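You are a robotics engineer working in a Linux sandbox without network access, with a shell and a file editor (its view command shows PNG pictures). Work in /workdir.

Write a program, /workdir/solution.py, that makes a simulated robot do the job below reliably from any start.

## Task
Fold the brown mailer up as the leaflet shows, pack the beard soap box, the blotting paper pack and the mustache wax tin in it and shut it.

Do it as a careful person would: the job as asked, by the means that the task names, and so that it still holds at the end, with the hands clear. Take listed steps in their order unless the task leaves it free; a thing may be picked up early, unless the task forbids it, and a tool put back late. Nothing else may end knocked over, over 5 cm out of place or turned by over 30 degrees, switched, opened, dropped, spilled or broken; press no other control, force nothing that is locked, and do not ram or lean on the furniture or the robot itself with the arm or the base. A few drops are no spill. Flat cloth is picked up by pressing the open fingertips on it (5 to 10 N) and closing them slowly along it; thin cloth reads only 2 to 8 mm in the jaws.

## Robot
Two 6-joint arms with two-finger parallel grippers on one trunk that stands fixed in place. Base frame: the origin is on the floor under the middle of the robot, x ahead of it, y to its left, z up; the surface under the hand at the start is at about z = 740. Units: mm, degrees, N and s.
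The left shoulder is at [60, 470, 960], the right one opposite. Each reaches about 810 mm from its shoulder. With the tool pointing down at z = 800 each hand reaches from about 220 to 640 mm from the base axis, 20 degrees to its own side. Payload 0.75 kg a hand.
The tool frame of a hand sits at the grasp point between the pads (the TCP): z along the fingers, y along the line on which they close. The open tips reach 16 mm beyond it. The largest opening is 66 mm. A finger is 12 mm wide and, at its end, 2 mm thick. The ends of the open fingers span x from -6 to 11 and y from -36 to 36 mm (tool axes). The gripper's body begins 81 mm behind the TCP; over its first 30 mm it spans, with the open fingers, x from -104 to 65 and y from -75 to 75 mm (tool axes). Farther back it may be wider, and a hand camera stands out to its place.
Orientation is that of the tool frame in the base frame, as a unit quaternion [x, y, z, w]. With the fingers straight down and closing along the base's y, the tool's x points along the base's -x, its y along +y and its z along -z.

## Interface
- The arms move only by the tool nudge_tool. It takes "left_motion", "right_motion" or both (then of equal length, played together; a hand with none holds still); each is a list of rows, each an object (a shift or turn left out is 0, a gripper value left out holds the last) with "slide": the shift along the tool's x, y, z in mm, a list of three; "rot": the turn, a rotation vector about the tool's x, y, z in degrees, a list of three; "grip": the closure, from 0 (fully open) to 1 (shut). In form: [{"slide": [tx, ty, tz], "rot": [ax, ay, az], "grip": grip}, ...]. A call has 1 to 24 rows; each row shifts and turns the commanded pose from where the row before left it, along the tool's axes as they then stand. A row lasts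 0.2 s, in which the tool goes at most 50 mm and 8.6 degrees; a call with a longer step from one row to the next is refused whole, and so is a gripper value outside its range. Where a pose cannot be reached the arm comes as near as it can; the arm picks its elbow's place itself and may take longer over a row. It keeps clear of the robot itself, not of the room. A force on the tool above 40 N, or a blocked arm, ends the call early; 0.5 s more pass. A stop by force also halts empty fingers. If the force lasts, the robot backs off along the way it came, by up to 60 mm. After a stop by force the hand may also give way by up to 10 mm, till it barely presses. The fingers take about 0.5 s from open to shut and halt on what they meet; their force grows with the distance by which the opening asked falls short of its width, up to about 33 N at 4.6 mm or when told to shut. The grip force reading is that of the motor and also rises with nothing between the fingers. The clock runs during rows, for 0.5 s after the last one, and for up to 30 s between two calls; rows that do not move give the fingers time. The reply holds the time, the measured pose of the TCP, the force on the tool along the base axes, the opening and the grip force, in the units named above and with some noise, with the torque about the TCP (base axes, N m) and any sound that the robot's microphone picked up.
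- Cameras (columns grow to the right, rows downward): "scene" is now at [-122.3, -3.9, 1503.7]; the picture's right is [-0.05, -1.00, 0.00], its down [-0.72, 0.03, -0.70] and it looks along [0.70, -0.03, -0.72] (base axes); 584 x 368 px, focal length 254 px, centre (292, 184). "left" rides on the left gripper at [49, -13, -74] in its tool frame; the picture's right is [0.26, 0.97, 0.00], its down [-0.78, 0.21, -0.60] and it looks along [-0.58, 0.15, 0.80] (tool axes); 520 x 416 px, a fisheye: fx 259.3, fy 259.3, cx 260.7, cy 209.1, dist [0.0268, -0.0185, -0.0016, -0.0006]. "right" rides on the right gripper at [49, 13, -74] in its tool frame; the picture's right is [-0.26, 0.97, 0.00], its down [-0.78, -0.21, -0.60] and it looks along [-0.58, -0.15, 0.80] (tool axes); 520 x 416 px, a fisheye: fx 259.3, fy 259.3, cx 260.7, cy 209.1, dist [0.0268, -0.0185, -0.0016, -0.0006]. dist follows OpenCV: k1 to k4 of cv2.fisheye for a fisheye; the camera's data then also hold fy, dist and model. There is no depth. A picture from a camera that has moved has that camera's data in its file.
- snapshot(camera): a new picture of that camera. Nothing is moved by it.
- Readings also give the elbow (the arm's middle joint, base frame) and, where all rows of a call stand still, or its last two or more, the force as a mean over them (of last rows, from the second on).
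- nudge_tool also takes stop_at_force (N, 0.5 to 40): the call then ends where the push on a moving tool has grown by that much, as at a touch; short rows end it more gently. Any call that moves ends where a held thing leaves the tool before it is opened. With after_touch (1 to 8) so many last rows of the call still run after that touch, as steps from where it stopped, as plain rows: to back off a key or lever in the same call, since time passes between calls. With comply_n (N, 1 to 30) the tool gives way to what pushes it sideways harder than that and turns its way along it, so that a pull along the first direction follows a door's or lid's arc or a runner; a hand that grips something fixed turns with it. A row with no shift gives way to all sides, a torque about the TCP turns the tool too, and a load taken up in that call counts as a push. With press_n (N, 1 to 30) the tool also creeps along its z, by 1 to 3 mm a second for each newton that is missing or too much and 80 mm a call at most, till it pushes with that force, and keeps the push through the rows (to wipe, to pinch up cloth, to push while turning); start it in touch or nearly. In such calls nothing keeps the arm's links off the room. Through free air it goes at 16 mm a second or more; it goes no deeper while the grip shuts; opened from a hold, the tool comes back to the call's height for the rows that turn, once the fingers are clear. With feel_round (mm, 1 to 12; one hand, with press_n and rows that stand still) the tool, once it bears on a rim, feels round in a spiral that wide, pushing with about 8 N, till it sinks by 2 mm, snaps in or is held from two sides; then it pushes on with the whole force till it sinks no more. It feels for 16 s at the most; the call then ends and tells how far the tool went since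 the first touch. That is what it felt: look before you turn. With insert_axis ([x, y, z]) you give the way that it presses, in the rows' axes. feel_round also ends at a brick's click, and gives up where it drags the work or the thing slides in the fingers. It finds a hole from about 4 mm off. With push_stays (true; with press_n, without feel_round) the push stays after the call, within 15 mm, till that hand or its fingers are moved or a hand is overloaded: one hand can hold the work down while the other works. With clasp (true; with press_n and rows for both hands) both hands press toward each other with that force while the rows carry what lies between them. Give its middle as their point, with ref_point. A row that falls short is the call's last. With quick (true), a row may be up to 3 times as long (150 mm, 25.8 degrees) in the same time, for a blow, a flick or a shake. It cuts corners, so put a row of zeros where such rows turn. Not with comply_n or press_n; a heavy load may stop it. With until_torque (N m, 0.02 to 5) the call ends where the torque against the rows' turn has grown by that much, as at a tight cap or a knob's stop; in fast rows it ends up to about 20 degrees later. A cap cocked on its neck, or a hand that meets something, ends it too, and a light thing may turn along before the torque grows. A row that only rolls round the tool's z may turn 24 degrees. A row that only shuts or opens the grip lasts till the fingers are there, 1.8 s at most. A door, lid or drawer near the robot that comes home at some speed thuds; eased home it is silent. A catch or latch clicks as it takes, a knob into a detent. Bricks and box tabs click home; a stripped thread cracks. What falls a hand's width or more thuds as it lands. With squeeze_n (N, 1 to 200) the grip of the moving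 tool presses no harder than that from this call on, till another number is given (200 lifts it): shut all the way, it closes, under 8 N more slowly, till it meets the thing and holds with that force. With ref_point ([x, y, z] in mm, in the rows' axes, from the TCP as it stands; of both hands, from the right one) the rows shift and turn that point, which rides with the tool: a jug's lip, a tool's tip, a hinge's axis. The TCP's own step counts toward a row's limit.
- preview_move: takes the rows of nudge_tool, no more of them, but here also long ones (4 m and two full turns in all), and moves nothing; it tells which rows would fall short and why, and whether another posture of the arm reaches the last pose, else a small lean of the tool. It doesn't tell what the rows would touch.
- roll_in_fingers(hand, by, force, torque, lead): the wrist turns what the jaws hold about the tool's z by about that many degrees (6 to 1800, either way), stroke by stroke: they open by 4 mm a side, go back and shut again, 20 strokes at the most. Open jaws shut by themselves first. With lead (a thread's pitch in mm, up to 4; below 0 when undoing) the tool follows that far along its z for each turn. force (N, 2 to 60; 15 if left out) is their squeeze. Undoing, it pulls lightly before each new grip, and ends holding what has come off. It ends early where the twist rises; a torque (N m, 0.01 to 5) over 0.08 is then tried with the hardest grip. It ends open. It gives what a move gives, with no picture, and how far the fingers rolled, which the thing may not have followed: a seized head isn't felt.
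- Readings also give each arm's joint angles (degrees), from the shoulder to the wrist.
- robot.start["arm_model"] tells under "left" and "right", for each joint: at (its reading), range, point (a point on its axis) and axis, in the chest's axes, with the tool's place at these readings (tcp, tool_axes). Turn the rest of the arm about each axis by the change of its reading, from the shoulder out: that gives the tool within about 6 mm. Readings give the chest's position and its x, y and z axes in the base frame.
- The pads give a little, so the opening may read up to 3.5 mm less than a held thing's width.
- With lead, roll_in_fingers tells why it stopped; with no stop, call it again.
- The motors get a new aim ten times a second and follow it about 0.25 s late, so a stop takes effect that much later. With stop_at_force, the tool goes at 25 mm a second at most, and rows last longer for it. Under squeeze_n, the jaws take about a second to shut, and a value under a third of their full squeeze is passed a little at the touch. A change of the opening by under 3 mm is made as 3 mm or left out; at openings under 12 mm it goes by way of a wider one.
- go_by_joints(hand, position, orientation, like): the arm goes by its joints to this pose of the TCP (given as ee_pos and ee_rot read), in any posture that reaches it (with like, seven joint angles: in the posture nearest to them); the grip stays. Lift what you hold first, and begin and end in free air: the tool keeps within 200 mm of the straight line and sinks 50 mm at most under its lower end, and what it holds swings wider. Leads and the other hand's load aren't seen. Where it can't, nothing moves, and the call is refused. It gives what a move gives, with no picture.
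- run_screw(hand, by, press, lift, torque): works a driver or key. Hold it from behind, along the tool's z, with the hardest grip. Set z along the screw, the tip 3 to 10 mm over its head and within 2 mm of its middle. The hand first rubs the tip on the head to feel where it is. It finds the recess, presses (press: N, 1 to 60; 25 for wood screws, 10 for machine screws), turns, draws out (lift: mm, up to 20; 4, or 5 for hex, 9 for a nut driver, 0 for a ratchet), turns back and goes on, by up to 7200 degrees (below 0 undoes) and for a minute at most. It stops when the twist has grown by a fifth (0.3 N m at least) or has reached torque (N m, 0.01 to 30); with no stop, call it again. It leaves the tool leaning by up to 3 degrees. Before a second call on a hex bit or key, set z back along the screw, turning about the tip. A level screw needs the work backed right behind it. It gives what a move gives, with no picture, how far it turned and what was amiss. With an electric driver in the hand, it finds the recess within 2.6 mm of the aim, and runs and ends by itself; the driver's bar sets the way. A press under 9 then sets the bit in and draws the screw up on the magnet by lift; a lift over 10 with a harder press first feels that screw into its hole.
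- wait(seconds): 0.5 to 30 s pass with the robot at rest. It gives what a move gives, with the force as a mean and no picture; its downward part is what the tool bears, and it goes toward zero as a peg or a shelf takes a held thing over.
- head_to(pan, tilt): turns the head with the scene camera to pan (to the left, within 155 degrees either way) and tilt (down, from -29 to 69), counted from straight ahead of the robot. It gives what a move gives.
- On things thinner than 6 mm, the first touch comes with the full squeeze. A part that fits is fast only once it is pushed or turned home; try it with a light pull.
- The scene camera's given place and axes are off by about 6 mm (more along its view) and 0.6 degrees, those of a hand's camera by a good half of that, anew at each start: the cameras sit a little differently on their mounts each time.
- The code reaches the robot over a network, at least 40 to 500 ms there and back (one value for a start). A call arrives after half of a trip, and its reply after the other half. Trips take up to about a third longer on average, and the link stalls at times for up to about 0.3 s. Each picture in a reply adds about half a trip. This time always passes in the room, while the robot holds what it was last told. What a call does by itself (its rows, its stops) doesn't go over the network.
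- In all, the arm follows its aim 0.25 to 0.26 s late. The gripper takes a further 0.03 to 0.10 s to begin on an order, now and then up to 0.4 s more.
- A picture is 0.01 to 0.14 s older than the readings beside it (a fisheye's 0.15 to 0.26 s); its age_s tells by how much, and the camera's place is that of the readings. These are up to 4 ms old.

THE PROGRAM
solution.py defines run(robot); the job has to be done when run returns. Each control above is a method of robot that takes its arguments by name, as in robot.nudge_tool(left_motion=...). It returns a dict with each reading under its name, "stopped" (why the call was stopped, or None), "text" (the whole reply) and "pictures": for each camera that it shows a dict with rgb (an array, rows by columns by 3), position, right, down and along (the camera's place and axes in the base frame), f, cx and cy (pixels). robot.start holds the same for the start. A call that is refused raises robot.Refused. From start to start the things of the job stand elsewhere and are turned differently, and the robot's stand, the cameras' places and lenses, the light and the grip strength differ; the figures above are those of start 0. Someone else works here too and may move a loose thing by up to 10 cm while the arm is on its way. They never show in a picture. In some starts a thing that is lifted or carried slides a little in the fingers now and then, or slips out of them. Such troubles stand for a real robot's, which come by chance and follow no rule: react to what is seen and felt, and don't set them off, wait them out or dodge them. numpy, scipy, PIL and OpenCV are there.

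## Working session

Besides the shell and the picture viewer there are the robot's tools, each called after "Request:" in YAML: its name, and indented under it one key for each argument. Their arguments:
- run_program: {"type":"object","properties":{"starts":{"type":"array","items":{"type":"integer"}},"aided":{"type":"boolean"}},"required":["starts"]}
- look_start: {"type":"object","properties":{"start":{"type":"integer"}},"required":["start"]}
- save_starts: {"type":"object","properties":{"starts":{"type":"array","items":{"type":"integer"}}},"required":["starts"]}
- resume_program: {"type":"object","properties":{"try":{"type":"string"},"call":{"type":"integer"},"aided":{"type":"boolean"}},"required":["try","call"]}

Start 0 reads:
time: 0.0
left_ee_pos: [390.9, 343.2, 1056.5]
left_ee_rot: [0.002, 1.0, 0.003, -0.007]
left_ft_force: [1.0, 0.0, -0.8]
left_torque: [0.02, -0.02, -0.01]
left_finger_gap: 66.0
left_grip_force: 0.0
left_joint angles: [20.9, -0.4, 0.0, 91.2, 0.0, 90.1, 20.8]
left_elbow: [114.0, 450.0, 1259.9]
right_ee_pos: [350.7, -34.7, 1004.3]
right_ee_rot: [-0.003, 1.0, -0.007, -0.004]
right_ft_force: [-0.2, -0.3, -0.4]
right_torque: [0.02, 0.01, -0.02]
right_finger_gap: 66.0
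right_grip_force: 0.0
right_joint angles: [56.3, 37.6, 0.0, 44.2, 0.0, 99.2, 55.9]
right_elbow: [187.8, -279.1, 1160.9]
chest position: [0.0, -0.0, 959.9]
chest axes: [[1.0, -0.0004, 0.0], [0.0004, 1.0, 0.0], [0.0, 0.0, 1.0]]
head pan, tilt: [-2.7, 45.8]
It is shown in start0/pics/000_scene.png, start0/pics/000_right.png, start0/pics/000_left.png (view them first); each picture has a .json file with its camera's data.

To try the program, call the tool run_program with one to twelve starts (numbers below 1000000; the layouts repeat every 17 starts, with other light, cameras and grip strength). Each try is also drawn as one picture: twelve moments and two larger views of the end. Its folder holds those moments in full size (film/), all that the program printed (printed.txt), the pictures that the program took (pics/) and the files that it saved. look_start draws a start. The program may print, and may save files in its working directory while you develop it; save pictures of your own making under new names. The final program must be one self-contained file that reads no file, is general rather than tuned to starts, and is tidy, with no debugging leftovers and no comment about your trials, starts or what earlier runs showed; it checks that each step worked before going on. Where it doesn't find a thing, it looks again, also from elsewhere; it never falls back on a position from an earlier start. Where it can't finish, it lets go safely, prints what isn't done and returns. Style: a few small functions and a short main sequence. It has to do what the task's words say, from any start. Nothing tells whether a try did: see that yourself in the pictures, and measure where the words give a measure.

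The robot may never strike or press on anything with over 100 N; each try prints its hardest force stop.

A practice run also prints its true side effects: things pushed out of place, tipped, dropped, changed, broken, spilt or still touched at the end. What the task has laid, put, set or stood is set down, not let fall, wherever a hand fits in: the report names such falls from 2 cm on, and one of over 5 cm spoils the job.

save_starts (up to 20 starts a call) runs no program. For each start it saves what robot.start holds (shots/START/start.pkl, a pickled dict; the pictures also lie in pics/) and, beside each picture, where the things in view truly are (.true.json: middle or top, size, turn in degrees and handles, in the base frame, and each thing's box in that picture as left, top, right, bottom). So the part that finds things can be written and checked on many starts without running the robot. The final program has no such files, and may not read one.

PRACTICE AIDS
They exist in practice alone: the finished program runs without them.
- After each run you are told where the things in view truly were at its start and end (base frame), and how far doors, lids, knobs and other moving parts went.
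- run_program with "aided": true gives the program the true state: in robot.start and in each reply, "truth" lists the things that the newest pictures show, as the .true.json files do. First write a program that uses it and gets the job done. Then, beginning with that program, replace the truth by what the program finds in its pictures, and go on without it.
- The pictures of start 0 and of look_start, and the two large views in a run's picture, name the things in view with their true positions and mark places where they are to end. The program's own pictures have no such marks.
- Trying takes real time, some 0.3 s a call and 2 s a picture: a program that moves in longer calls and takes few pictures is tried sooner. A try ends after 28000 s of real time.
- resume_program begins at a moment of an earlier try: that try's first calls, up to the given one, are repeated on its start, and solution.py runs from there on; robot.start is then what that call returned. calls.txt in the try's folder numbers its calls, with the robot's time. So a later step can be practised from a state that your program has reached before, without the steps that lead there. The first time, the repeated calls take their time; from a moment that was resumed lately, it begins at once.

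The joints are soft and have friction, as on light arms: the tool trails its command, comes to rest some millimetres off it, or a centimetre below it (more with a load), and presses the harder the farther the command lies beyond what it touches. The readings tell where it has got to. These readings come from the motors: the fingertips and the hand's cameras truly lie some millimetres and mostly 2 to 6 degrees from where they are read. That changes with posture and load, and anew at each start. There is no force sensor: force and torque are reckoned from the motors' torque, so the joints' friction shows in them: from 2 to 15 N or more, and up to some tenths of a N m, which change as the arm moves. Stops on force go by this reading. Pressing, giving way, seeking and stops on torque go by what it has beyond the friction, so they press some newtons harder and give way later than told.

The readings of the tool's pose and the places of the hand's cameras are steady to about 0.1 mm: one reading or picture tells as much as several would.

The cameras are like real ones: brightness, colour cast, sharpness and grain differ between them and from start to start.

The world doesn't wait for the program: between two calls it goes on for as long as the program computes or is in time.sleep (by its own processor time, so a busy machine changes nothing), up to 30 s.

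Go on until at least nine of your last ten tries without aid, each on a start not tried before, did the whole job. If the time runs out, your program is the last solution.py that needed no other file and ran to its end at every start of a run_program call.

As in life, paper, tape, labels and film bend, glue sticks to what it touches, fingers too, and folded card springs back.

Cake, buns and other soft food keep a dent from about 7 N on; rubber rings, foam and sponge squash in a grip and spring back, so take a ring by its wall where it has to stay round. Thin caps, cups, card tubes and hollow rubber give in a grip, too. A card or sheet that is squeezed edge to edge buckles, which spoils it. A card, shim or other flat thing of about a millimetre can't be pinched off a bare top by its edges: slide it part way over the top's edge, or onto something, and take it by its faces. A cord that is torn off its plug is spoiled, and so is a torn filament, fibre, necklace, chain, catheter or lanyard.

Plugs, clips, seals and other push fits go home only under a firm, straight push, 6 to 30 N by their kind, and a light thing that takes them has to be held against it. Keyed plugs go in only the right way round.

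```bash
cd /workdir; ls -laR . | head -50; cat start0/pics/*.json; nproc; free -g; python3 -V
```

```text
.:
total 16
drwxr-xr-x  4 agent agent 4096 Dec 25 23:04 .
drwxr-xr-x 22 root  root  4096 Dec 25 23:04 ..
drwxr-xr-x  2 agent agent 4096 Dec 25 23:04 pics
drwxr-xr-x  3 agent agent 4096 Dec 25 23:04 start0

./pics:
total 8
drwxr-xr-x 2 agent agent 4096 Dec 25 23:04 .
drwxr-xr-x 4 agent agent 4096 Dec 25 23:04 ..

./start0:
total 12
drwxr-xr-x 3 agent agent 4096 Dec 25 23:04 .
drwxr-xr-x 4 agent agent 4096 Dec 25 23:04 ..
drwxr-xr-x 2 agent agent 4096 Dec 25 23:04 pics

./start0/pics:
total 1000
drwxr-xr-x 2 agent agent   4096 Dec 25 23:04 .
drwxr-xr-x 3 agent agent   4096 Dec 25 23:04 ..
-rw-r--r-- 1 agent agent    274 Jan  1  1970 000_left.json
-rw-r--r-- 1 agent agent 325473 Jan  1  1970 000_left.png
-rw-r--r-- 1 agent agent    274 Jan  1  1970 000_right.json
-rw-r--r-- 1 agent agent 343512 Jan  1  1970 000_right.png
-rw-r--r-- 1 agent agent    194 Jan  1  1970 000_scene.json
-rw-r--r-- 1 agent agent 331499 Jan  1  1970 000_scene.png
{"position": [342.6, 330.3, 1131.0], "right": [-0.2532, 0.9674, 0.0079], "down": [0.7844, 0.2006, 0.5869], "along": [0.5662, 0.1548, -0.8095], "f": 259.3, "cx": 260.7, "cy": 209.1, "fy": 259.3, "dist": [0.0268, -0.0185, -0.0016, -0.0006], "model": "fisheye", "age_s": 0.214}{"position": [303.3, -20.5, 1078.5], "right": [0.2509, 0.9678, -0.017], "down": [0.7822, -0.1923, 0.5925], "along": [0.5703, -0.162, -0.8053], "f": 259.3, "cx": 260.7, "cy": 209.1, "fy": 259.3, "dist": [0.0268, -0.0185, -0.0016, -0.0006], "model": "fisheye", "age_s": 0.225}{"position": [-122.3, -3.9, 1503.7], "right": [-0.0474, -0.9989, 0.0], "down": [-0.7162, 0.034, -0.697], "along": [0.6963, -0.0331, -0.717], "f": 253.6, "cx": 292.0, "cy": 184.0, "age_s": 0.045}2
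               total        used        free      shared  buff/cache   available
Mem:               3           0           3           0           0           3
Swap:              0           0           0
Python 3.13.15
```

View /workdir/start0/pics/000_scene.png

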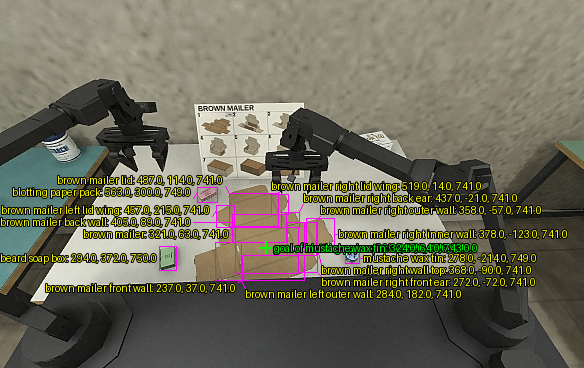

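View /workdir/start0/pics/000_right.png

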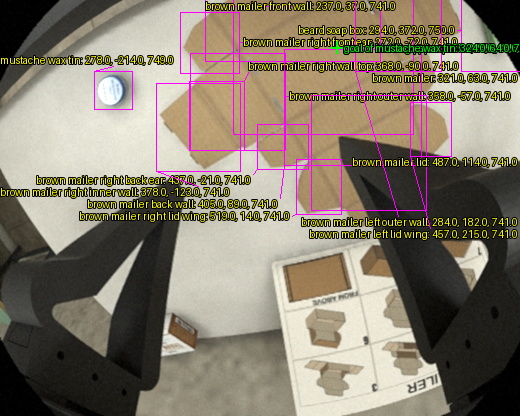

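View /workdir/start0/pics/000_left.png

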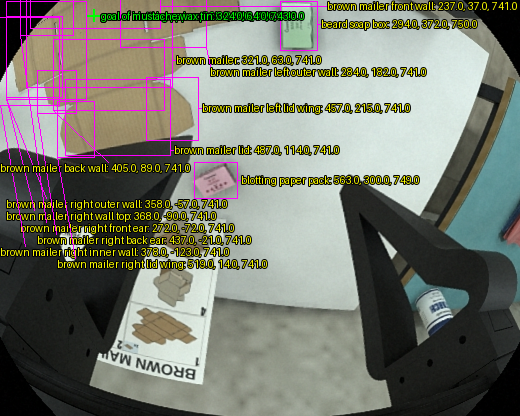

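Request:
save_starts:
  starts: [0,1,2,3,4,5,6,7,8,9,10,11,12,13,14,15,16]

```text
shots/0: start.pkl, pics/000_scene.true.json, pics/000_right.true.json, pics/000_left.true.json
shots/1: start.pkl, pics/000_scene.true.json, pics/000_right.true.json, pics/000_left.true.json
shots/2: start.pkl, pics/000_scene.true.json, pics/000_right.true.json, pics/000_left.true.json
shots/3: start.pkl, pics/000_scene.true.json, pics/000_right.true.json, pics/000_left.true.json
shots/4: start.pkl, pics/000_scene.true.json, pics/000_right.true.json, pics/000_left.true.json
shots/5: start.pkl, pics/000_scene.true.json, pics/000_right.true.json, pics/000_left.true.json
shots/6: start.pkl, pics/000_scene.true.json, pics/000_right.true.json, pics/000_left.true.json
shots/7: start.pkl, pics/000_scene.true.json, pics/000_right.true.json, pics/000_left.true.json
shots/8: start.pkl, pics/000_scene.true.json, pics/000_right.true.json, pics/000_left.true.json
shots/9: start.pkl, pics/000_scene.true.json, pics/000_right.true.json, pics/000_left.true.json
shots/10: start.pkl, pics/000_scene.true.json, pics/000_right.true.json, pics/000_left.true.json
shots/11: start.pkl, pics/000_scene.true.json, pics/000_right.true.json, pics/000_left.true.json
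shots/12: start.pkl, pics/000_scene.true.json, pics/000_right.true.json, pics/000_left.true.json
shots/13: start.pkl, pics/000_scene.true.json, pics/000_right.true.json, pics/000_left.true.json
shots/14: start.pkl, pics/000_scene.true.json, pics/000_right.true.json, pics/000_left.true.json
shots/15: start.pkl, pics/000_scene.true.json, pics/000_right.true.json, pics/000_left.true.json
shots/16: start.pkl, pics/000_scene.true.json, pics/000_right.true.json, pics/000_left.true.json
```

```bash
cd /workdir; ls -R shots/0; python3 -c "
import json,pickle
d=json.load(open('shots/0/pics/000_scene.true.json'))
print(type(d))
for x in (d if isinstance(d,list) else d.items()): print(x)
s=pickle.load(open('shots/0/start.pkl','rb'))
for k,v in s.items():
    if k!='pictures': print(k,':',v)
print(s['pictures']['left'].keys())
"; pip list 2>/dev/null
```

```text
shots/0:
pics
start.pkl

shots/0/pics:
000_left.json
000_left.png
000_left.true.json
000_right.json
000_right.png
000_right.true.json
000_scene.json
000_scene.png
000_scene.true.json
<class 'dict'>
('time_s', 0.0)
('things', [{'name': 'brown mailer', 'centre': [321.0, 63.0, 741.0], 'size': [186.0, 113.0, 3.0], 'yaw': -73.0, 'tilt': 0, 'foot_top_z': [740.0, 743.0], 'box': [235, 227, 298, 273]}, {'name': 'beard soap box', 'centre': [294.0, 372.0, 750.0], 'size': [66.0, 42.0, 20.0], 'yaw': -165.0, 'tilt': 0, 'foot_top_z': [740.0, 760.0], 'box': [159, 246, 176, 270]}, {'name': 'brown mailer inside', 'top': [324.0, 64.0, 743.0], 'size': [142.0, 86.0], 'yaw': -73.0}, {'name': 'blotting paper pack', 'centre': [563.0, 300.0, 749.0], 'size': [62.0, 38.0, 18.0], 'yaw': 128.0, 'tilt': 0, 'foot_top_z': [740.0, 758.0], 'box': [197, 187, 217, 202]}, {'name': 'mustache wax tin', 'centre': [278.0, -214.0, 749.0], 'size': [41.0, 42.0, 19.0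], 'yaw': -14.0, 'tilt': 0, 'foot_top_z': [740.0, 759.0], 'box': [345, 249, 359, 263]}, {'name': 'brown mailer right outer wall', 'centre': [358.0, -57.0, 741.0], 'moves': 'turns', 'axis': [-0.96, -0.3, 0.0], 'pivot': [348.0, -26.0, 741.0], 'now': -0.0, 'shut_open': [90.0, 0.0], 'box': [287, 222, 316, 255]}, {'name': 'brown mailer right wall top', 'centre': [368.0, -90.0, 741.0], 'moves': 'turns', 'axis': [-0.96, -0.3, 0.0], 'pivot': [367.0, -86.0, 741.0], 'now': 0.0, 'shut_open': [90.0, 0.0], 'box': [304, 222, 317, 248]}, {'name': 'brown mailer right front ear', 'centre': [272.0, -72.0, 741.0], 'handles': [[281.0, -90.0, 741.0]], 'moves': 'turns', 'axis': [-0.96, -0.3, 0.0], 'pivot': [262.0, -49.0, 741.0], 'now': -0.0, 'shut_open': [90.0, 0.0], 'box': [298, 251, 317, 272]}, {'name': 'brown mailer right back ear', 'centre': [437.0, -21.0, 741.0], 'handles': [[439.0, -41.0, 741.0]], 'moves': 'turns', 'axis': [-0.96, -0.3, 0.0], 'pivot': [432.0, 3.0, 741.0], 'now': 0.0, 'shut_open': [90.0, 0.0], 'box': [281, 212, 299, 227]}, {'name': 'brown mailer right inner wall', 'centre': [378.0, -123.0, 741.0], 'handles': [[385.0, -145.0, 741.0]], 'moves': 'turns', 'axis': [-0.96, -0.3, 0.0], 'pivot': [369.0, -93.0, 741.0], 'now': 0.0, 'shut_open': [90.0, 0.0], 'box': [306, 218, 334, 248]}, {'name': 'brown mailer front wall', 'centre': [237.0, 37.0, 741.0], 'moves': 'turns', 'axis': [-0.3, 0.96, 0.0], 'pivot': [267.0, 46.0, 741.0], 'now': 0.0, 'shut_open': [90.0, 0.0], 'box': [242, 255, 304, 280]}, {'name': 'brown mailer back wall', 'centre': [405.0, 89.0, 741.0], 'moves': 'turns', 'axis': [0.3, -0.96, 0.0], 'pivot': [375.0, 80.0, 741.0], 'now': -0.0, 'shut_open': [90.0, 0.0], 'box': [232, 214, 286, 242]}, {'name': 'brown mailer right lid wing', 'centre': [519.0, 14.0, 741.0], 'handles':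 [[536.0, -4.0, 741.0]], 'moves': 'turns', 'axis': [-0.96, -0.3, 0.0], 'pivot': [510.0, 36.0, 741.0], 'now': 0.0, 'shut_open': [90.0, 0.0], 'box': [271, 194, 288, 214]}, {'name': 'brown mailer lid', 'centre': [487.0, 114.0, 741.0], 'moves': 'turns', 'axis': [0.3, -0.96, 0.0], 'pivot': [435.0, 98.0, 741.0], 'now': -0.0, 'shut_open': [90.0, 0.0], 'box': [229, 193, 278, 226]}, {'name': 'brown mailer left outer wall', 'centre': [284.0, 182.0, 741.0], 'moves': 'turns', 'axis': [0.96, 0.3, 0.0], 'pivot': [293.0, 152.0, 741.0], 'now': -0.0, 'shut_open': [90.0, 0.0], 'box': [215, 242, 241, 280]}, {'name': 'brown mailer left lid wing', 'centre': [457.0, 215.0, 741.0], 'handles': [[461.0, 240.0, 741.0]], 'moves': 'turns', 'axis': [0.96, 0.3, 0.0], 'pivot': [462.0, 192.0, 741.0], 'now': 0.0, 'shut_open': [90.0, 0.0], 'box': [216, 205, 234, 227]}])
stopped : None
text : time: 0.0
left_ee_pos: [390.9, 343.2, 1056.5]
left_ee_rot: [0.002, 1.0, 0.003, -0.007]
left_ft_force: [1.0, 0.0, -0.8]
left_torque: [0.02, -0.02, -0.01]
left_finger_gap: 66.0
left_grip_force: 0.0
left_joint angles: [20.9, -0.4, 0.0, 91.2, 0.0, 90.1, 20.8]
left_elbow: [114.0, 450.0, 1259.9]
right_ee_pos: [350.7, -34.7, 1004.3]
right_ee_rot: [-0.003, 1.0, -0.007, -0.004]
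right_ft_force: [-0.2, -0.3, -0.4]
right_torque: [0.02, 0.01, -0.02]
right_finger_gap: 66.0
right_grip_force: 0.0
right_joint angles: [56.3, 37.6, 0.0, 44.2, 0.0, 99.2, 55.9]
right_elbow: [187.8, -279.1, 1160.9]
chest position: [0.0, -0.0, 959.9]
chest axes: [[1.0, -0.0004, 0.0], [0.0004, 1.0, 0.0], [0.0, 0.0, 1.0]]
head pan, tilt: [-2.7, 45.8]
time : 0.0
left_ee_pos : [390.9, 343.2, 1056.5]
left_ee_rot : [0.002, 1.0, 0.003, -0.007]
left_ft_force : [1.0, 0.0, -0.8]
left_torque : [0.02, -0.02, -0.01]
left_finger_gap : 66.0
left_grip_force : 0.0
left_joint angles : [20.9, -0.4, 0.0, 91.2, 0.0, 90.1, 20.8]
left_elbow : [114.0, 450.0, 1259.9]
right_ee_pos : [350.7, -34.7, 1004.3]
right_ee_rot : [-0.003, 1.0, -0.007, -0.004]
right_ft_force : [-0.2, -0.3, -0.4]
right_torque : [0.02, 0.01, -0.02]
right_finger_gap : 66.0
right_grip_force : 0.0
right_joint angles : [56.3, 37.6, 0.0, 44.2, 0.0, 99.2, 55.9]
right_elbow : [187.8, -279.1, 1160.9]
chest position : [0.0, -0.0, 959.9]
chest axes : [[1.0, -0.0004, 0.0], [0.0004, 1.0, 0.0], [0.0, 0.0, 1.0]]
head pan, tilt : [-2.7, 45.8]
arm_model : {'left': {'at': [20.95, -0.45, 0.0, 91.23, 0.0, 90.11, 20.76], 'range': [[-175.0, 175.0], [-104.0, 70.0], [0.0, 0.0], [2.0, 178.0], [-175.0, 175.0], [-105.0, 126.0], [-175.0, 175.0]], 'point': [[60.0, 470.0, -48.1], [60.0, 470.0, 0.0], [60.0, 470.0, 0.0], [113.4, 449.6, 300.5], [300.2, 378.0, 297.7], [393.6, 342.3, 296.4], [392.0, 342.9, 191.7]], 'axis': [[0.0, 0.0, -1.0], [0.3576, 0.9339, 0.0], [0.0, 0.0, 0.0], [0.3576, 0.9339, 0.0], [-0.9338, 0.3575, 0.0136], [0.3575, 0.9339, -0.0001], [0.0145, -0.0055, 0.9999]], 'slides': [False, False, False, False, False, False, False], 'tcp': [390.7, 343.4, 96.7], 'tool_axes': [[-0.9999, 0.0025, 0.0137], [0.0026, 1.0, 0.0054], [-0.0137, 0.0055, -0.9999]]},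 'right': {'at': [56.28, 37.59, 0.0, 44.23, 0.03, 99.17, 55.93], 'range': [[-175.0, 175.0], [-104.0, 70.0], [0.0, 0.0], [2.0, 178.0], [-175.0, 175.0], [-105.0, 126.0], [-175.0, 175.0]], 'point': [[60.0, -470.0, -48.0], [60.0, -470.0, 0.0], [60.0, -470.0, 0.0], [187.8, -278.5, 201.4], [297.7, -113.9, 229.9], [352.6, -31.5, 244.1], [351.6, -33.0, 139.4]], 'axis': [[0.0, 0.0, 1.0], [-0.8318, 0.5551, 0.0], [0.0, 0.0, 0.0], [-0.8318, 0.5551, 0.0], [0.5495, 0.8233, 0.1423], [-0.8318, 0.5551, 0.0005], [-0.0099, -0.014, -0.9999]], 'slides': [False, False, False, False, False, False, False], 'tcp': [350.7, -34.3, 44.4], 'tool_axes': [[-0.9999, -0.0053, 0.0092], [-0.0054, 0.9999, -0.014], [-0.0091, -0.014, -0.9999]]}}
dict_keys(['position', 'right', 'down', 'along', 'f', 'cx', 'cy', 'fy', 'dist', 'model', 'age_s', 'rgb'])
```

```bash
cd /workdir; python3 -c "
import json,pickle
for i in range(17):
    allt={}
    for c in ['scene','left','right']:
        d=json.load(open(f'shots/{i}/pics/000_{c}.true.json'))
        for t in d['things']: allt[t['name']]=t
    s=pickle.load(open(f'shots/{i}/start.pkl','rb'))
    print(i, s['left_ee_pos'], s['right_ee_pos'], s['head pan, tilt'], s['chest position'])
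    for n,t in allt.items():
        if 'moves' not in t: print('   ',n,t.get('centre',t.get('top')),t.get('size'),t.get('yaw'))
    print('   ',len(allt))
"
python3 -c "
from PIL import Image
ims=[Image.open(f'shots/{i}/pics/000_scene.png') for i in range(17)]
W,H=ims[0].size
for k in range(2):
    m=Image.new('RGB',(W*3,H*3))
    for j,im in enumerate(ims[k*9:k*9+9]): m.paste(im,((j%3)*W,(j//3)*H))
    m.save(f'/tmp/m{k}.png')
"
python3 -c "import cv2,scipy,numpy;print(cv2.__version__,scipy.__version__,numpy.__version__)"; python3 -c "import mujoco"; python3 -c "import matplotlib"; which gcc g++ cc
```

```text
0 [390.9, 343.2, 1056.5] [350.7, -34.7, 1004.3] [-2.7, 45.8] [0.0, -0.0, 959.9]
    brown mailer [321.0, 63.0, 741.0] [186.0, 113.0, 3.0] -73.0
    beard soap box [294.0, 372.0, 750.0] [66.0, 42.0, 20.0] -165.0
    brown mailer inside [324.0, 64.0, 743.0] [142.0, 86.0] -73.0
    blotting paper pack [563.0, 300.0, 749.0] [62.0, 38.0, 18.0] 128.0
    mustache wax tin [278.0, -214.0, 749.0] [41.0, 42.0, 19.0] -14.0
    16
1 [407.0, 328.4, 1030.1] [287.7, -16.8, 1049.3] [15.3, 47.2] [-0.1, 0.2, 960.0]
    brown mailer [326.0, 64.0, 741.0] [186.0, 113.0, 3.0] -79.0
    beard soap box [432.0, 296.0, 750.0] [66.0, 42.0, 20.0] -54.0
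    brown mailer inside [330.0, 65.0, 743.0] [142.0, 86.0] -79.0
    blotting paper pack [487.0, 422.0, 749.0] [62.0, 38.0, 18.0] -43.0
    mustache wax tin [432.0, -266.0, 749.0] [41.0, 42.0, 19.0] 56.0
    16
2 [351.5, 271.8, 1004.1] [350.6, -33.7, 1004.1] [10.3, 59.6] [-0.1, 0.0, 959.8]
    brown mailer [304.0, 24.0, 741.0] [186.0, 113.0, 3.0] -53.0
    beard soap box [506.0, 433.0, 750.0] [66.0, 42.0, 20.0] -14.0
    brown mailer inside [307.0, 26.0, 743.0] [142.0, 86.0] -53.0
    blotting paper pack [417.0, 326.0, 749.0] [62.0, 38.0, 18.0] 148.0
    mustache wax tin [507.0, -234.0, 749.0] [41.0, 42.0, 19.0] -134.0
    16
3 [307.8, 330.5, 1039.7] [285.1, 35.7, 942.6] [18.8, 52.0] [0.0, -0.1, 960.0]
    brown mailer [262.0, 169.0, 741.0] [186.0, 113.0, 3.0] -58.0
    beard soap box [298.0, 400.0, 750.0] [66.0, 42.0, 20.0] 59.0
    brown mailer inside [265.0, 172.0, 743.0] [142.0, 86.0] -58.0
    blotting paper pack [432.0, 460.0, 749.0] [62.0, 38.0, 18.0] 112.0
    mustache wax tin [362.0, -213.0, 749.0] [41.0, 42.0, 19.0] -57.0
    16
4 [352.2, 322.1, 1039.8] [351.9, -24.4, 983.3] [8.4, 62.8] [-0.1, -0.0, 960.0]
    brown mailer [298.0, 93.0, 741.0] [186.0, 113.0, 3.0] -116.0
    beard soap box [472.0, 318.0, 750.0] [66.0, 42.0, 20.0] 56.0
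    brown mailer inside [301.0, 91.0, 743.0] [142.0, 86.0] -116.0
    blotting paper pack [363.0, 453.0, 749.0] [62.0, 38.0, 18.0] 28.0
    mustache wax tin [289.0, -332.0, 749.0] [41.0, 42.0, 19.0] 94.0
    16
5 [420.6, 301.1, 966.0] [344.5, -72.7, 977.8] [14.1, 61.6] [-0.1, -0.0, 960.1]
    brown mailer [286.0, -6.0, 741.0] [186.0, 113.0, 3.0] -73.0
    beard soap box [555.0, 398.0, 750.0] [66.0, 42.0, 20.0] 2.0
    brown mailer inside [290.0, -5.0, 743.0] [142.0, 86.0] -73.0
    blotting paper pack [320.0, 297.0, 749.0] [62.0, 38.0, 18.0] 103.0
    mustache wax tin [311.0, -330.0, 749.0] [41.0, 42.0, 19.0] -166.0
    16
6 [426.5, 343.7, 1040.3] [349.3, -47.2, 1000.6] [8.8, 55.0] [0.1, -0.1, 959.9]
    brown mailer [310.0, 95.0, 741.0] [186.0, 113.0, 3.0] -105.0
    beard soap box [475.0, 303.0, 750.0] [66.0, 42.0, 20.0] 72.0
    brown mailer inside [314.0, 94.0, 743.0] [142.0, 86.0] -105.0
    blotting paper pack [359.0, 413.0, 749.0] [62.0, 38.0, 18.0] 150.0
    mustache wax tin [437.0, -261.0, 749.0] [41.0, 42.0, 19.0] -22.0
    16
7 [413.3, 329.2, 1017.9] [285.9, -40.7, 1058.6] [8.7, 63.5] [0.1, 0.0, 959.9]
    brown mailer [288.0, 36.0, 741.0] [186.0, 113.0, 3.0] -80.0
    beard soap box [249.0, 337.0, 750.0] [66.0, 42.0, 20.0] 38.0
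    brown mailer inside [292.0, 37.0, 743.0] [142.0, 86.0] -80.0
    blotting paper pack [454.0, 296.0, 749.0] [62.0, 38.0, 18.0] -96.0
    mustache wax tin [487.0, -277.0, 749.0] [41.0, 42.0, 19.0] 139.0
    16
8 [421.0, 305.3, 1054.0] [345.5, -67.8, 965.9] [11.8, 58.0] [-0.0, -0.0, 960.0]
    brown mailer [354.0, 10.0, 741.0] [186.0, 113.0, 3.0] -61.0
    beard soap box [413.0, 421.0, 750.0] [66.0, 42.0, 20.0] -25.0
    brown mailer inside [357.0, 12.0, 743.0] [142.0, 86.0] -61.0
    blotting paper pack [633.0, 280.0, 749.0] [62.0, 38.0, 18.0] -71.0
    mustache wax tin [338.0, -268.0, 749.0] [41.0, 42.0, 19.0] -46.0
    16
9 [416.4, 350.4, 989.2] [352.2, -15.2, 983.5] [-1.8, 68.8] [0.1, 0.1, 959.9]
    brown mailer [267.0, 46.0, 741.0] [186.0, 113.0, 3.0] -89.0
    beard soap box [276.0, 392.0, 750.0] [66.0, 42.0, 20.0] 68.0
    brown mailer inside [271.0, 46.0, 743.0] [142.0, 86.0] -89.0
    blotting paper pack [404.0, 303.0, 749.0] [62.0, 38.0, 18.0] -137.0
    mustache wax tin [432.0, -285.0, 749.0] [41.0, 42.0, 19.0] -171.0
    16
10 [367.6, 416.1, 1067.9] [288.6, -4.9, 1066.3] [15.1, 53.0] [0.0, -0.2, 959.9]
    brown mailer [353.0, 145.0, 741.0] [186.0, 113.0, 3.0] -125.0
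    beard soap box [329.0, 353.0, 750.0] [66.0, 42.0, 20.0] 88.0
    brown mailer inside [356.0, 143.0, 743.0] [142.0, 86.0] -125.0
    blotting paper pack [505.0, 416.0, 749.0] [62.0, 38.0, 18.0] 64.0
    mustache wax tin [425.0, -329.0, 749.0] [41.0, 42.0, 19.0] 79.0
    16
11 [391.2, 223.9, 977.2] [282.3, -55.5, 1068.0] [-1.6, 45.0] [0.2, -0.0, 960.1]
    brown mailer [357.0, 73.0, 741.0] [186.0, 113.0, 3.0] -57.0
    beard soap box [381.0, 343.0, 750.0] [66.0, 42.0, 20.0] -110.0
    brown mailer inside [360.0, 75.0, 743.0] [142.0, 86.0] -57.0
    blotting paper pack [634.0, 309.0, 749.0] [62.0, 38.0, 18.0] 26.0
    mustache wax tin [283.0, -375.0, 749.0] [41.0, 42.0, 19.0] -97.0
    16
12 [339.7, 94.4, 1004.1] [316.5, -156.7, 1046.5] [0.9, 55.6] [-0.1, -0.1, 960.0]
    brown mailer [374.0, -102.0, 741.0] [186.0, 113.0, 3.0] -126.0
    beard soap box [598.0, 322.0, 750.0] [66.0, 42.0, 20.0] 32.0
    brown mailer inside [377.0, -104.0, 743.0] [142.0, 86.0] -126.0
    blotting paper pack [647.0, 126.0, 749.0] [62.0, 38.0, 18.0] -45.0
    mustache wax tin [433.0, -463.0, 749.0] [41.0, 42.0, 19.0] -66.0
    16
13 [416.6, 314.8, 1042.3] [285.8, -38.3, 1064.5] [-0.8, 44.8] [0.2, 0.1, 960.0]
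    brown mailer [325.0, 42.0, 741.0] [186.0, 113.0, 3.0] -66.0
    beard soap box [464.0, 296.0, 750.0] [66.0, 42.0, 20.0] 58.0
    brown mailer inside [329.0, 44.0, 743.0] [142.0, 86.0] -66.0
    blotting paper pack [521.0, 386.0, 749.0] [62.0, 38.0, 18.0] -4.0
    mustache wax tin [406.0, -266.0, 749.0] [41.0, 42.0, 19.0] 111.0
    16
14 [371.2, 258.4, 1035.6] [286.9, -35.8, 1067.8] [17.7, 54.9] [0.1, -0.2, 960.0]
    brown mailer [351.0, 27.0, 741.0] [186.0, 113.0, 3.0] -101.0
    beard soap box [591.0, 330.0, 750.0] [66.0, 42.0, 20.0] -143.0
    brown mailer inside [355.0, 26.0, 743.0] [142.0, 86.0] -101.0
    blotting paper pack [361.0, 319.0, 749.0] [62.0, 38.0, 18.0] 75.0
    mustache wax tin [457.0, -262.0, 749.0] [41.0, 42.0, 19.0] -69.0
    16
15 [361.6, 209.0, 1042.3] [275.0, -86.9, 1049.4] [-9.9, 55.7] [-0.1, -0.2, 960.1]
    brown mailer [318.0, -7.0, 741.0] [186.0, 113.0, 3.0] -86.0
    beard soap box [407.0, 363.0, 750.0] [66.0, 42.0, 20.0] -117.0
    brown mailer inside [322.0, -7.0, 743.0] [142.0, 86.0] -86.0
    blotting paper pack [553.0, 312.0, 749.0] [62.0, 38.0, 18.0] 105.0
    mustache wax tin [384.0, -289.0, 749.0] [41.0, 42.0, 19.0] -163.0
    16
16 [352.5, 341.0, 1030.8] [288.5, -5.2, 1053.1] [14.6, 52.8] [-0.2, -0.0, 959.9]
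    brown mailer [338.0, 62.0, 741.0] [186.0, 113.0, 3.0] -125.0
    beard soap box [393.0, 386.0, 750.0] [66.0, 42.0, 20.0] -134.0
    brown mailer inside [341.0, 60.0, 743.0] [142.0, 86.0] -125.0
    blotting paper pack [291.0, 294.0, 749.0] [62.0, 38.0, 18.0] 72.0
    mustache wax tin [463.0, -222.0, 749.0] [41.0, 42.0, 19.0] -35.0
    16
4.12.0 1.16.1 2.3.5Traceback (most recent call last):
  File "<string>", line 1, in <module>
    import matplotlib
ModuleNotFoundError: No module named 'matplotlib'
which: no gcc in (/usr/local/sbin:/usr/local/bin:/usr/sbin:/usr/bin:/sbin:/bin)
which: no g++ in (/usr/local/sbin:/usr/local/bin:/usr/sbin:/usr/bin:/sbin:/bin)
which: no cc in (/usr/local/sbin:/usr/local/bin:/usr/sbin:/usr/bin:/sbin:/bin)
```

View /tmp/m0.png

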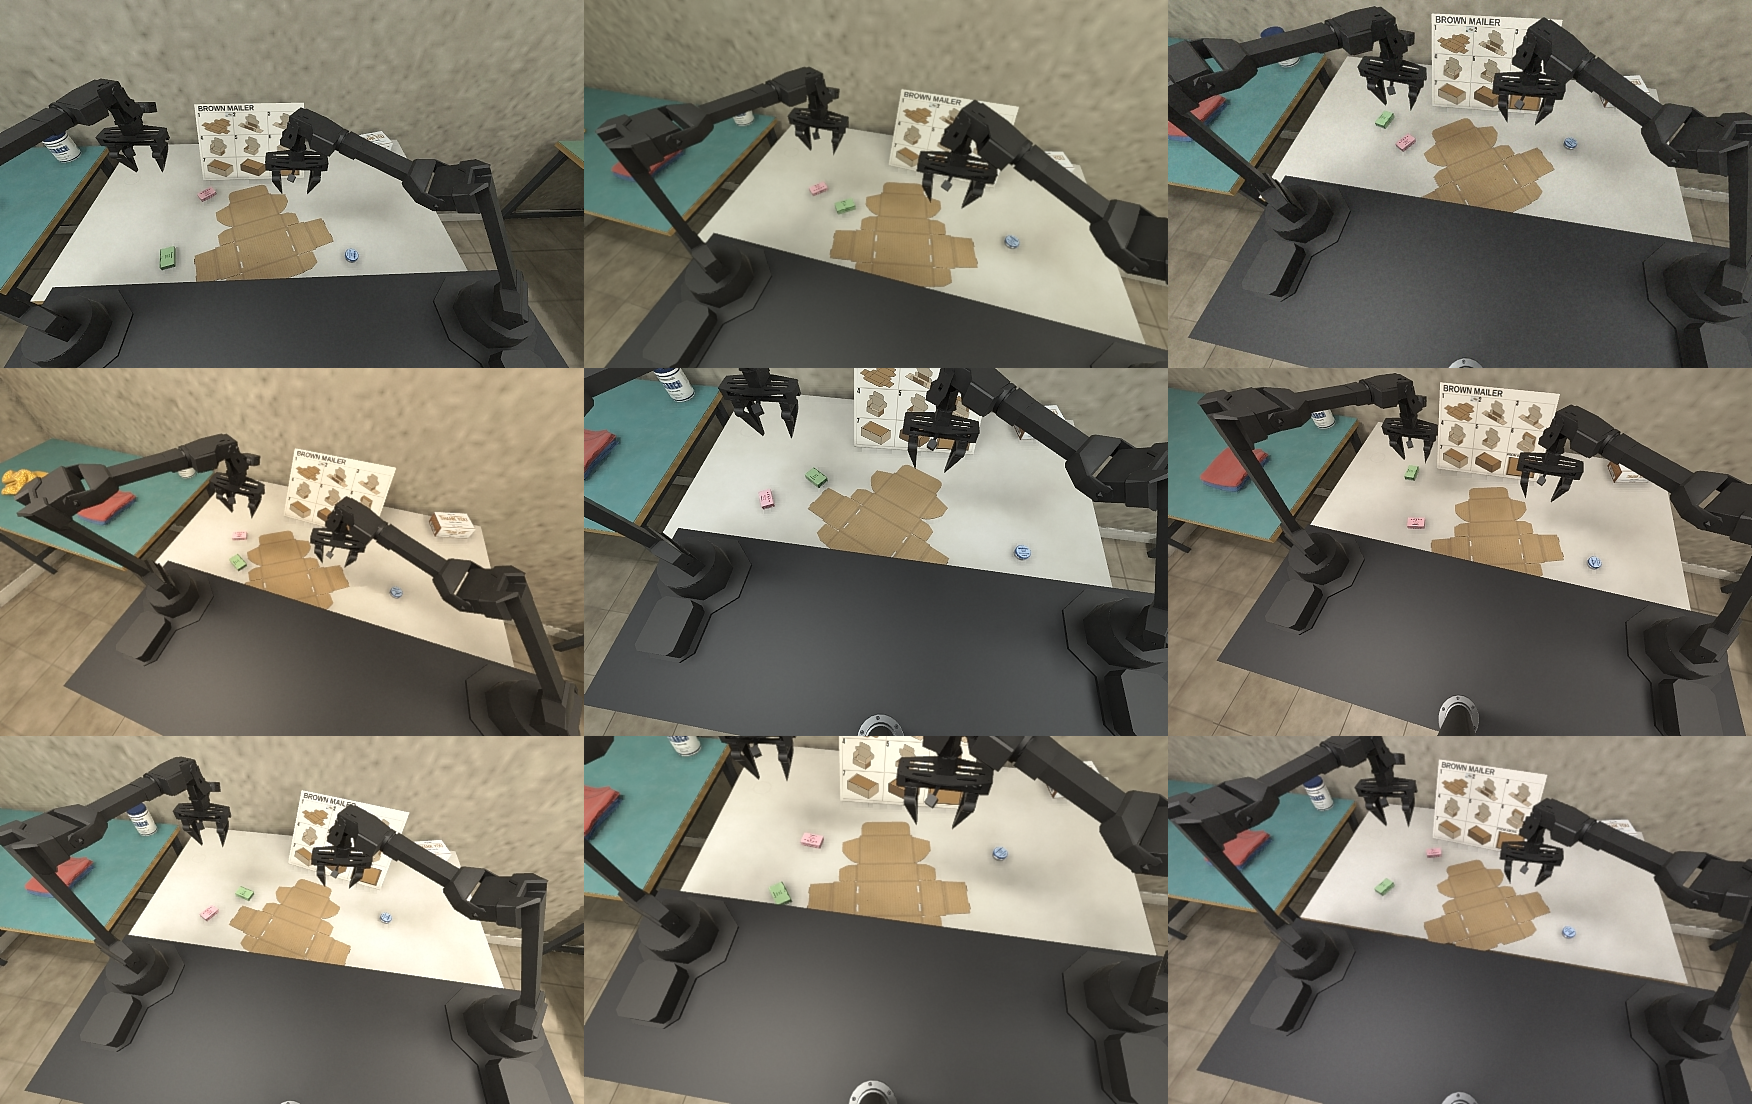

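View /tmp/m1.png

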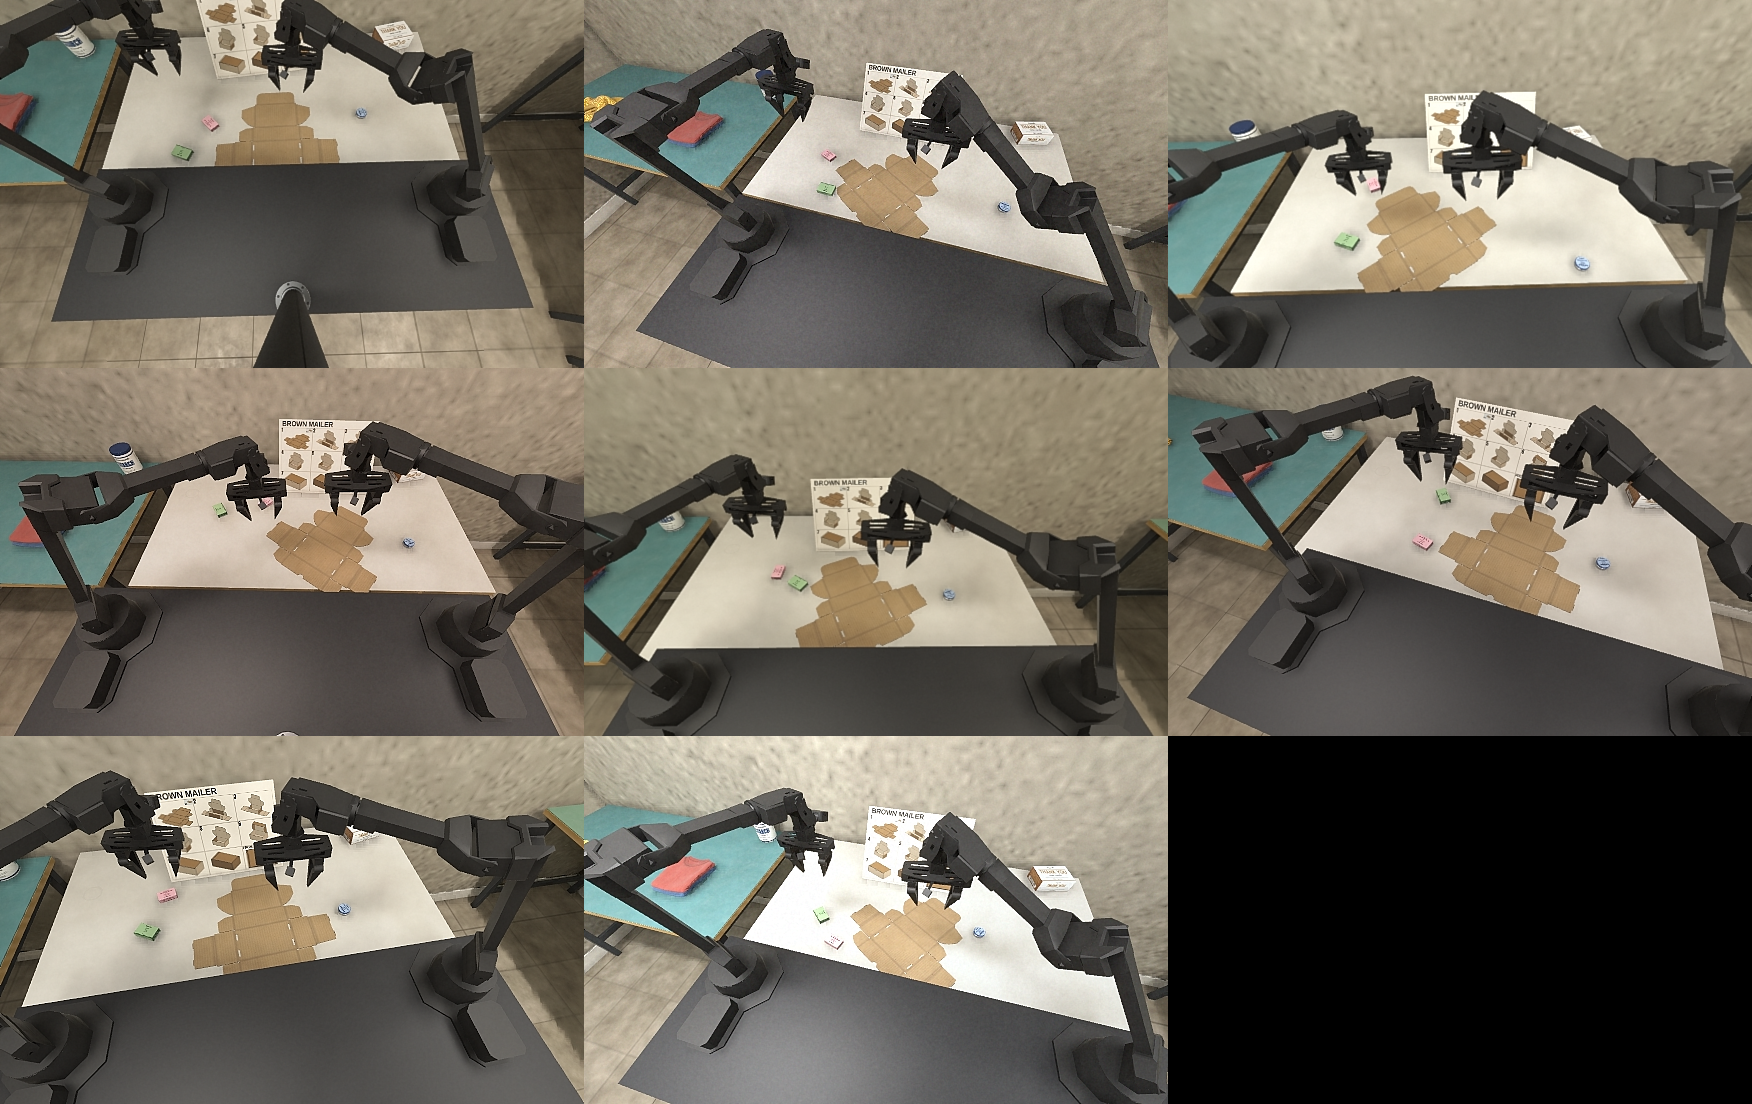

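```bash
cd /workdir; python3 -c "import mujoco; print(mujoco.__version__)"; python3 -c "
import importlib.metadata as m
print(sorted((d.metadata['Name'],d.version) for d in m.distributions()))"
python3 -c "
import json,pickle
for i in [9,12]:
    allt={}
    for c in ['scene','left','right']:
        d=json.load(open(f'shots/{i}/pics/000_{c}.true.json'))
        for t in d['things']: allt[t['name']]=t
    for n,t in allt.items():
        t.pop('box',0);print(t)
"
```

```text
3.10.0
[('PyOpenGL', '3.1.10'), ('absl-py', '2.2.2'), ('etils', '1.12.0'), ('fsspec', '2024.12.0'), ('glfw', '2.10.0'), ('importlib_resources', '6.4.4'), ('mujoco', '3.10.0'), ('numpy', '2.3.5'), ('opencv-python-headless', '4.12.0.88'), ('pillow', '12.3.0'), ('scipy', '1.16.1'), ('typing_extensions', '4.15.0'), ('zipp', '3.21.0')]
{'name': 'brown mailer', 'centre': [267.0, 46.0, 741.0], 'size': [186.0, 113.0, 3.0], 'yaw': -89.0, 'tilt': 0, 'foot_top_z': [740.0, 743.0]}
{'name': 'beard soap box', 'centre': [276.0, 392.0, 750.0], 'size': [66.0, 42.0, 20.0], 'yaw': 68.0, 'tilt': 0, 'foot_top_z': [740.0, 760.0]}
{'name': 'brown mailer inside', 'top': [271.0, 46.0, 743.0], 'size': [142.0, 86.0], 'yaw': -89.0}
{'name': 'blotting paper pack', 'centre': [404.0, 303.0, 749.0], 'size': [62.0, 38.0, 18.0], 'yaw': -137.0, 'tilt': 0, 'foot_top_z': [740.0, 758.0]}
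{'name': 'mustache wax tin', 'centre': [432.0, -285.0, 749.0], 'size': [41.0, 42.0, 19.0], 'yaw': -171.0, 'tilt': 0, 'foot_top_z': [740.0, 759.0]}
{'name': 'brown mailer right back ear', 'centre': [357.0, -67.0, 741.0], 'handles': [[353.0, -86.0, 741.0]], 'moves': 'turns', 'axis': [-1.0, -0.02, 0.0], 'pivot': [358.0, -42.0, 741.0], 'now': 0.0, 'shut_open': [90.0, 0.0]}
{'name': 'brown mailer back wall', 'centre': [355.0, 48.0, 741.0], 'moves': 'turns', 'axis': [0.02, -1.0, 0.0], 'pivot': [324.0, 47.0, 741.0], 'now': -0.0, 'shut_open': [90.0, 0.0]}
{'name': 'brown mailer right lid wing', 'centre': [444.0, -55.0, 741.0], 'handles': [[456.0, -78.0, 741.0]], 'moves': 'turns', 'axis': [-1.0, -0.02, 0.0], 'pivot': [442.0, -32.0, 741.0], 'now': 0.0, 'shut_open': [90.0, 0.0]}
{'name': 'brown mailer right outer wall', 'centre': [270.0, -79.0, 741.0], 'moves': 'turns', 'axis': [-1.0, -0.02, 0.0], 'pivot': [269.0, -47.0, 741.0], 'now': -0.0, 'shut_open': [90.0, 0.0]}
{'name': 'brown mailer lid', 'centre': [442.0, 50.0, 741.0], 'moves': 'turns', 'axis': [0.02, -1.0, 0.0], 'pivot': [387.0, 49.0, 741.0], 'now': -0.0, 'shut_open': [90.0, 0.0]}
{'name': 'brown mailer right wall top', 'centre': [271.0, -114.0, 741.0], 'moves': 'turns', 'axis': [-1.0, -0.02, 0.0], 'pivot': [271.0, -110.0, 741.0], 'now': 0.0, 'shut_open': [90.0, 0.0]}
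{'name': 'brown mailer right inner wall', 'centre': [272.0, -148.0, 741.0], 'handles': [[272.0, -171.0, 741.0]], 'moves': 'turns', 'axis': [-1.0, -0.02, 0.0], 'pivot': [271.0, -117.0, 741.0], 'now': 0.0, 'shut_open': [90.0, 0.0]}
{'name': 'brown mailer left back ear', 'centre': [351.0, 163.0, 741.0], 'handles': [[347.0, 182.0, 741.0]], 'moves': 'turns', 'axis': [1.0, 0.02, 0.0], 'pivot': [354.0, 138.0, 741.0], 'now': 0.0, 'shut_open': [90.0, 0.0]}
{'name': 'brown mailer right front ear', 'centre': [183.0, -71.0, 741.0], 'handles': [[188.0, -91.0, 741.0]], 'moves': 'turns', 'axis': [-1.0, -0.02, 0.0], 'pivot': [181.0, -46.0, 741.0], 'now': -0.0, 'shut_open': [90.0, 0.0]}
{'name': 'brown mailer front wall', 'centre': [179.0, 44.0, 741.0], 'moves': 'turns', 'axis': [-0.02, 1.0, 0.0], 'pivot': [211.0, 44.0, 741.0], 'now': -0.0, 'shut_open': [90.0, 0.0]}
{'name': 'brown mailer tuck flap', 'centre': [524.0, 52.0, 741.0], 'handles': [[544.0, 53.0, 741.0]], 'moves': 'turns', 'axis': [0.02, -1.0, 0.0], 'pivot': [496.0, 51.0, 741.0], 'now': -0.0, 'shut_open': [90.0, 0.0]}
{'name': 'brown mailer', 'centre': [374.0, -102.0, 741.0], 'size': [186.0, 113.0, 3.0], 'yaw': -126.0, 'tilt': 0, 'foot_top_z': [740.0, 743.0]}
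{'name': 'beard soap box', 'centre': [598.0, 322.0, 750.0], 'size': [66.0, 42.0, 20.0], 'yaw': 32.0, 'tilt': 0, 'foot_top_z': [740.0, 760.0]}
{'name': 'brown mailer inside', 'top': [377.0, -104.0, 743.0], 'size': [142.0, 86.0], 'yaw': -126.0}
{'name': 'blotting paper pack', 'centre': [647.0, 126.0, 749.0], 'size': [62.0, 38.0, 18.0], 'yaw': -45.0, 'tilt': 0, 'foot_top_z': [740.0, 758.0]}
{'name': 'mustache wax tin', 'centre': [433.0, -463.0, 749.0], 'size': [41.0, 42.0, 19.0], 'yaw': -66.0, 'tilt': 0, 'foot_top_z': [740.0, 759.0]}
{'name': 'brown mailer left front ear', 'centre': [371.0, 42.0, 741.0], 'handles': [[386.0, 55.0, 741.0]], 'moves': 'turns', 'axis': [0.81, -0.59, 0.0], 'pivot': [355.0, 23.0, 741.0], 'now': -0.0, 'shut_open': [90.0, 0.0]}
{'name': 'brown mailer front wall', 'centre': [303.0, -50.0, 741.0], 'moves': 'turns', 'axis': [0.59, 0.81, 0.0], 'pivot': [328.0, -69.0, 741.0], 'now': 0.0, 'shut_open': [90.0, 0.0]}
{'name': 'brown mailer left outer wall', 'centre': [447.0, -1.0, 741.0], 'moves': 'turns', 'axis': [0.81, -0.59, 0.0], 'pivot': [429.0, -26.0, 741.0], 'now': -0.0, 'shut_open': [90.0, 0.0]}
{'name': 'brown mailer left wall top', 'centre': [468.0, 27.0, 741.0], 'moves': 'turns', 'axis': [0.81, -0.59, 0.0], 'pivot': [466.0, 24.0, 741.0], 'now': 0.0, 'shut_open': [90.0, 0.0]}
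{'name': 'brown mailer left inner wall', 'centre': [488.0, 55.0, 741.0], 'handles': [[502.0, 74.0, 741.0]], 'moves': 'turns', 'axis': [0.81, -0.59, 0.0], 'pivot': [470.0, 30.0, 741.0], 'now': 0.0, 'shut_open': [90.0, 0.0]}
{'name': 'brown mailer right outer wall', 'centre': [300.0, -203.0, 741.0], 'moves': 'turns', 'axis': [-0.81, 0.59, 0.0], 'pivot': [319.0, -177.0, 741.0], 'now': -0.0, 'shut_open': [90.0, 0.0]}
{'name': 'brown mailer right front ear', 'centre': [236.0, -144.0, 741.0], 'handles': [[228.0, -162.0, 741.0]], 'moves': 'turns', 'axis': [-0.81, 0.59, 0.0], 'pivot': [249.0, -122.0, 741.0], 'now': -0.0, 'shut_open': [90.0, 0.0]}
{'name': 'brown mailer right wall top', 'centre': [280.0, -231.0, 741.0], 'moves': 'turns', 'axis': [-0.81, 0.59, 0.0], 'pivot': [282.0, -228.0, 741.0], 'now': 0.0, 'shut_open': [90.0, 0.0]}
{'name': 'brown mailer right back ear', 'centre': [376.0, -246.0, 741.0], 'handles': [[361.0, -259.0, 741.0]], 'moves': 'turns', 'axis': [-0.81, 0.59, 0.0], 'pivot': [393.0, -227.0, 741.0], 'now': 0.0, 'shut_open': [90.0, 0.0]}
{'name': 'brown mailer right inner wall', 'centre': [259.0, -259.0, 741.0], 'handles': [[246.0, -278.0, 741.0]], 'moves': 'turns', 'axis': [-0.81, 0.59, 0.0], 'pivot': [278.0, -234.0, 741.0], 'now': 0.0, 'shut_open': [90.0, 0.0]}
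{'name': 'brown mailer back wall', 'centre': [445.0, -154.0, 741.0], 'moves': 'turns', 'axis': [-0.59, -0.81, 0.0], 'pivot': [419.0, -135.0, 741.0], 'now': -0.0, 'shut_open': [90.0, 0.0]}
```

Request:
look_start:
  start: 9

```text
time: 0.0
left_ee_pos: [416.4, 350.4, 989.2]
left_ee_rot: [0.002, 1.0, 0.003, -0.006]
left_ft_force: [0.7, -0.3, 0.4]
left_torque: [0.0, 0.0, 0.03]
left_finger_gap: 66.1
left_grip_force: 0.0
left_joint angles: [18.6, 5.1, 0.0, 97.4, 0.0, 78.3, 18.4]
left_elbow: [141.1, 442.9, 1253.8]
right_ee_pos: [352.2, -15.2, 983.5]
right_ee_rot: [-0.003, 1.0, -0.007, -0.005]
right_ft_force: [-0.3, -0.6, -1.4]
right_torque: [-0.01, -0.03, 0.0]
right_finger_gap: 66.1
right_grip_force: 0.0
right_joint angles: [57.3, 42.7, 0.0, 38.9, 0.1, 99.3, 56.9]
right_elbow: [193.9, -262.0, 1140.2]
chest position: [0.1, 0.1, 959.9]
chest axes: [[1.0, 0.0, 0.0], [0.0, 1.0, 0.0], [0.0, 0.0, 1.0]]
head pan, tilt: [-1.8, 68.8]
pictures: runs/002_start9/pics/000_scene.png, runs/002_start9/pics/000_right.png, runs/002_start9/pics/000_left.png
```

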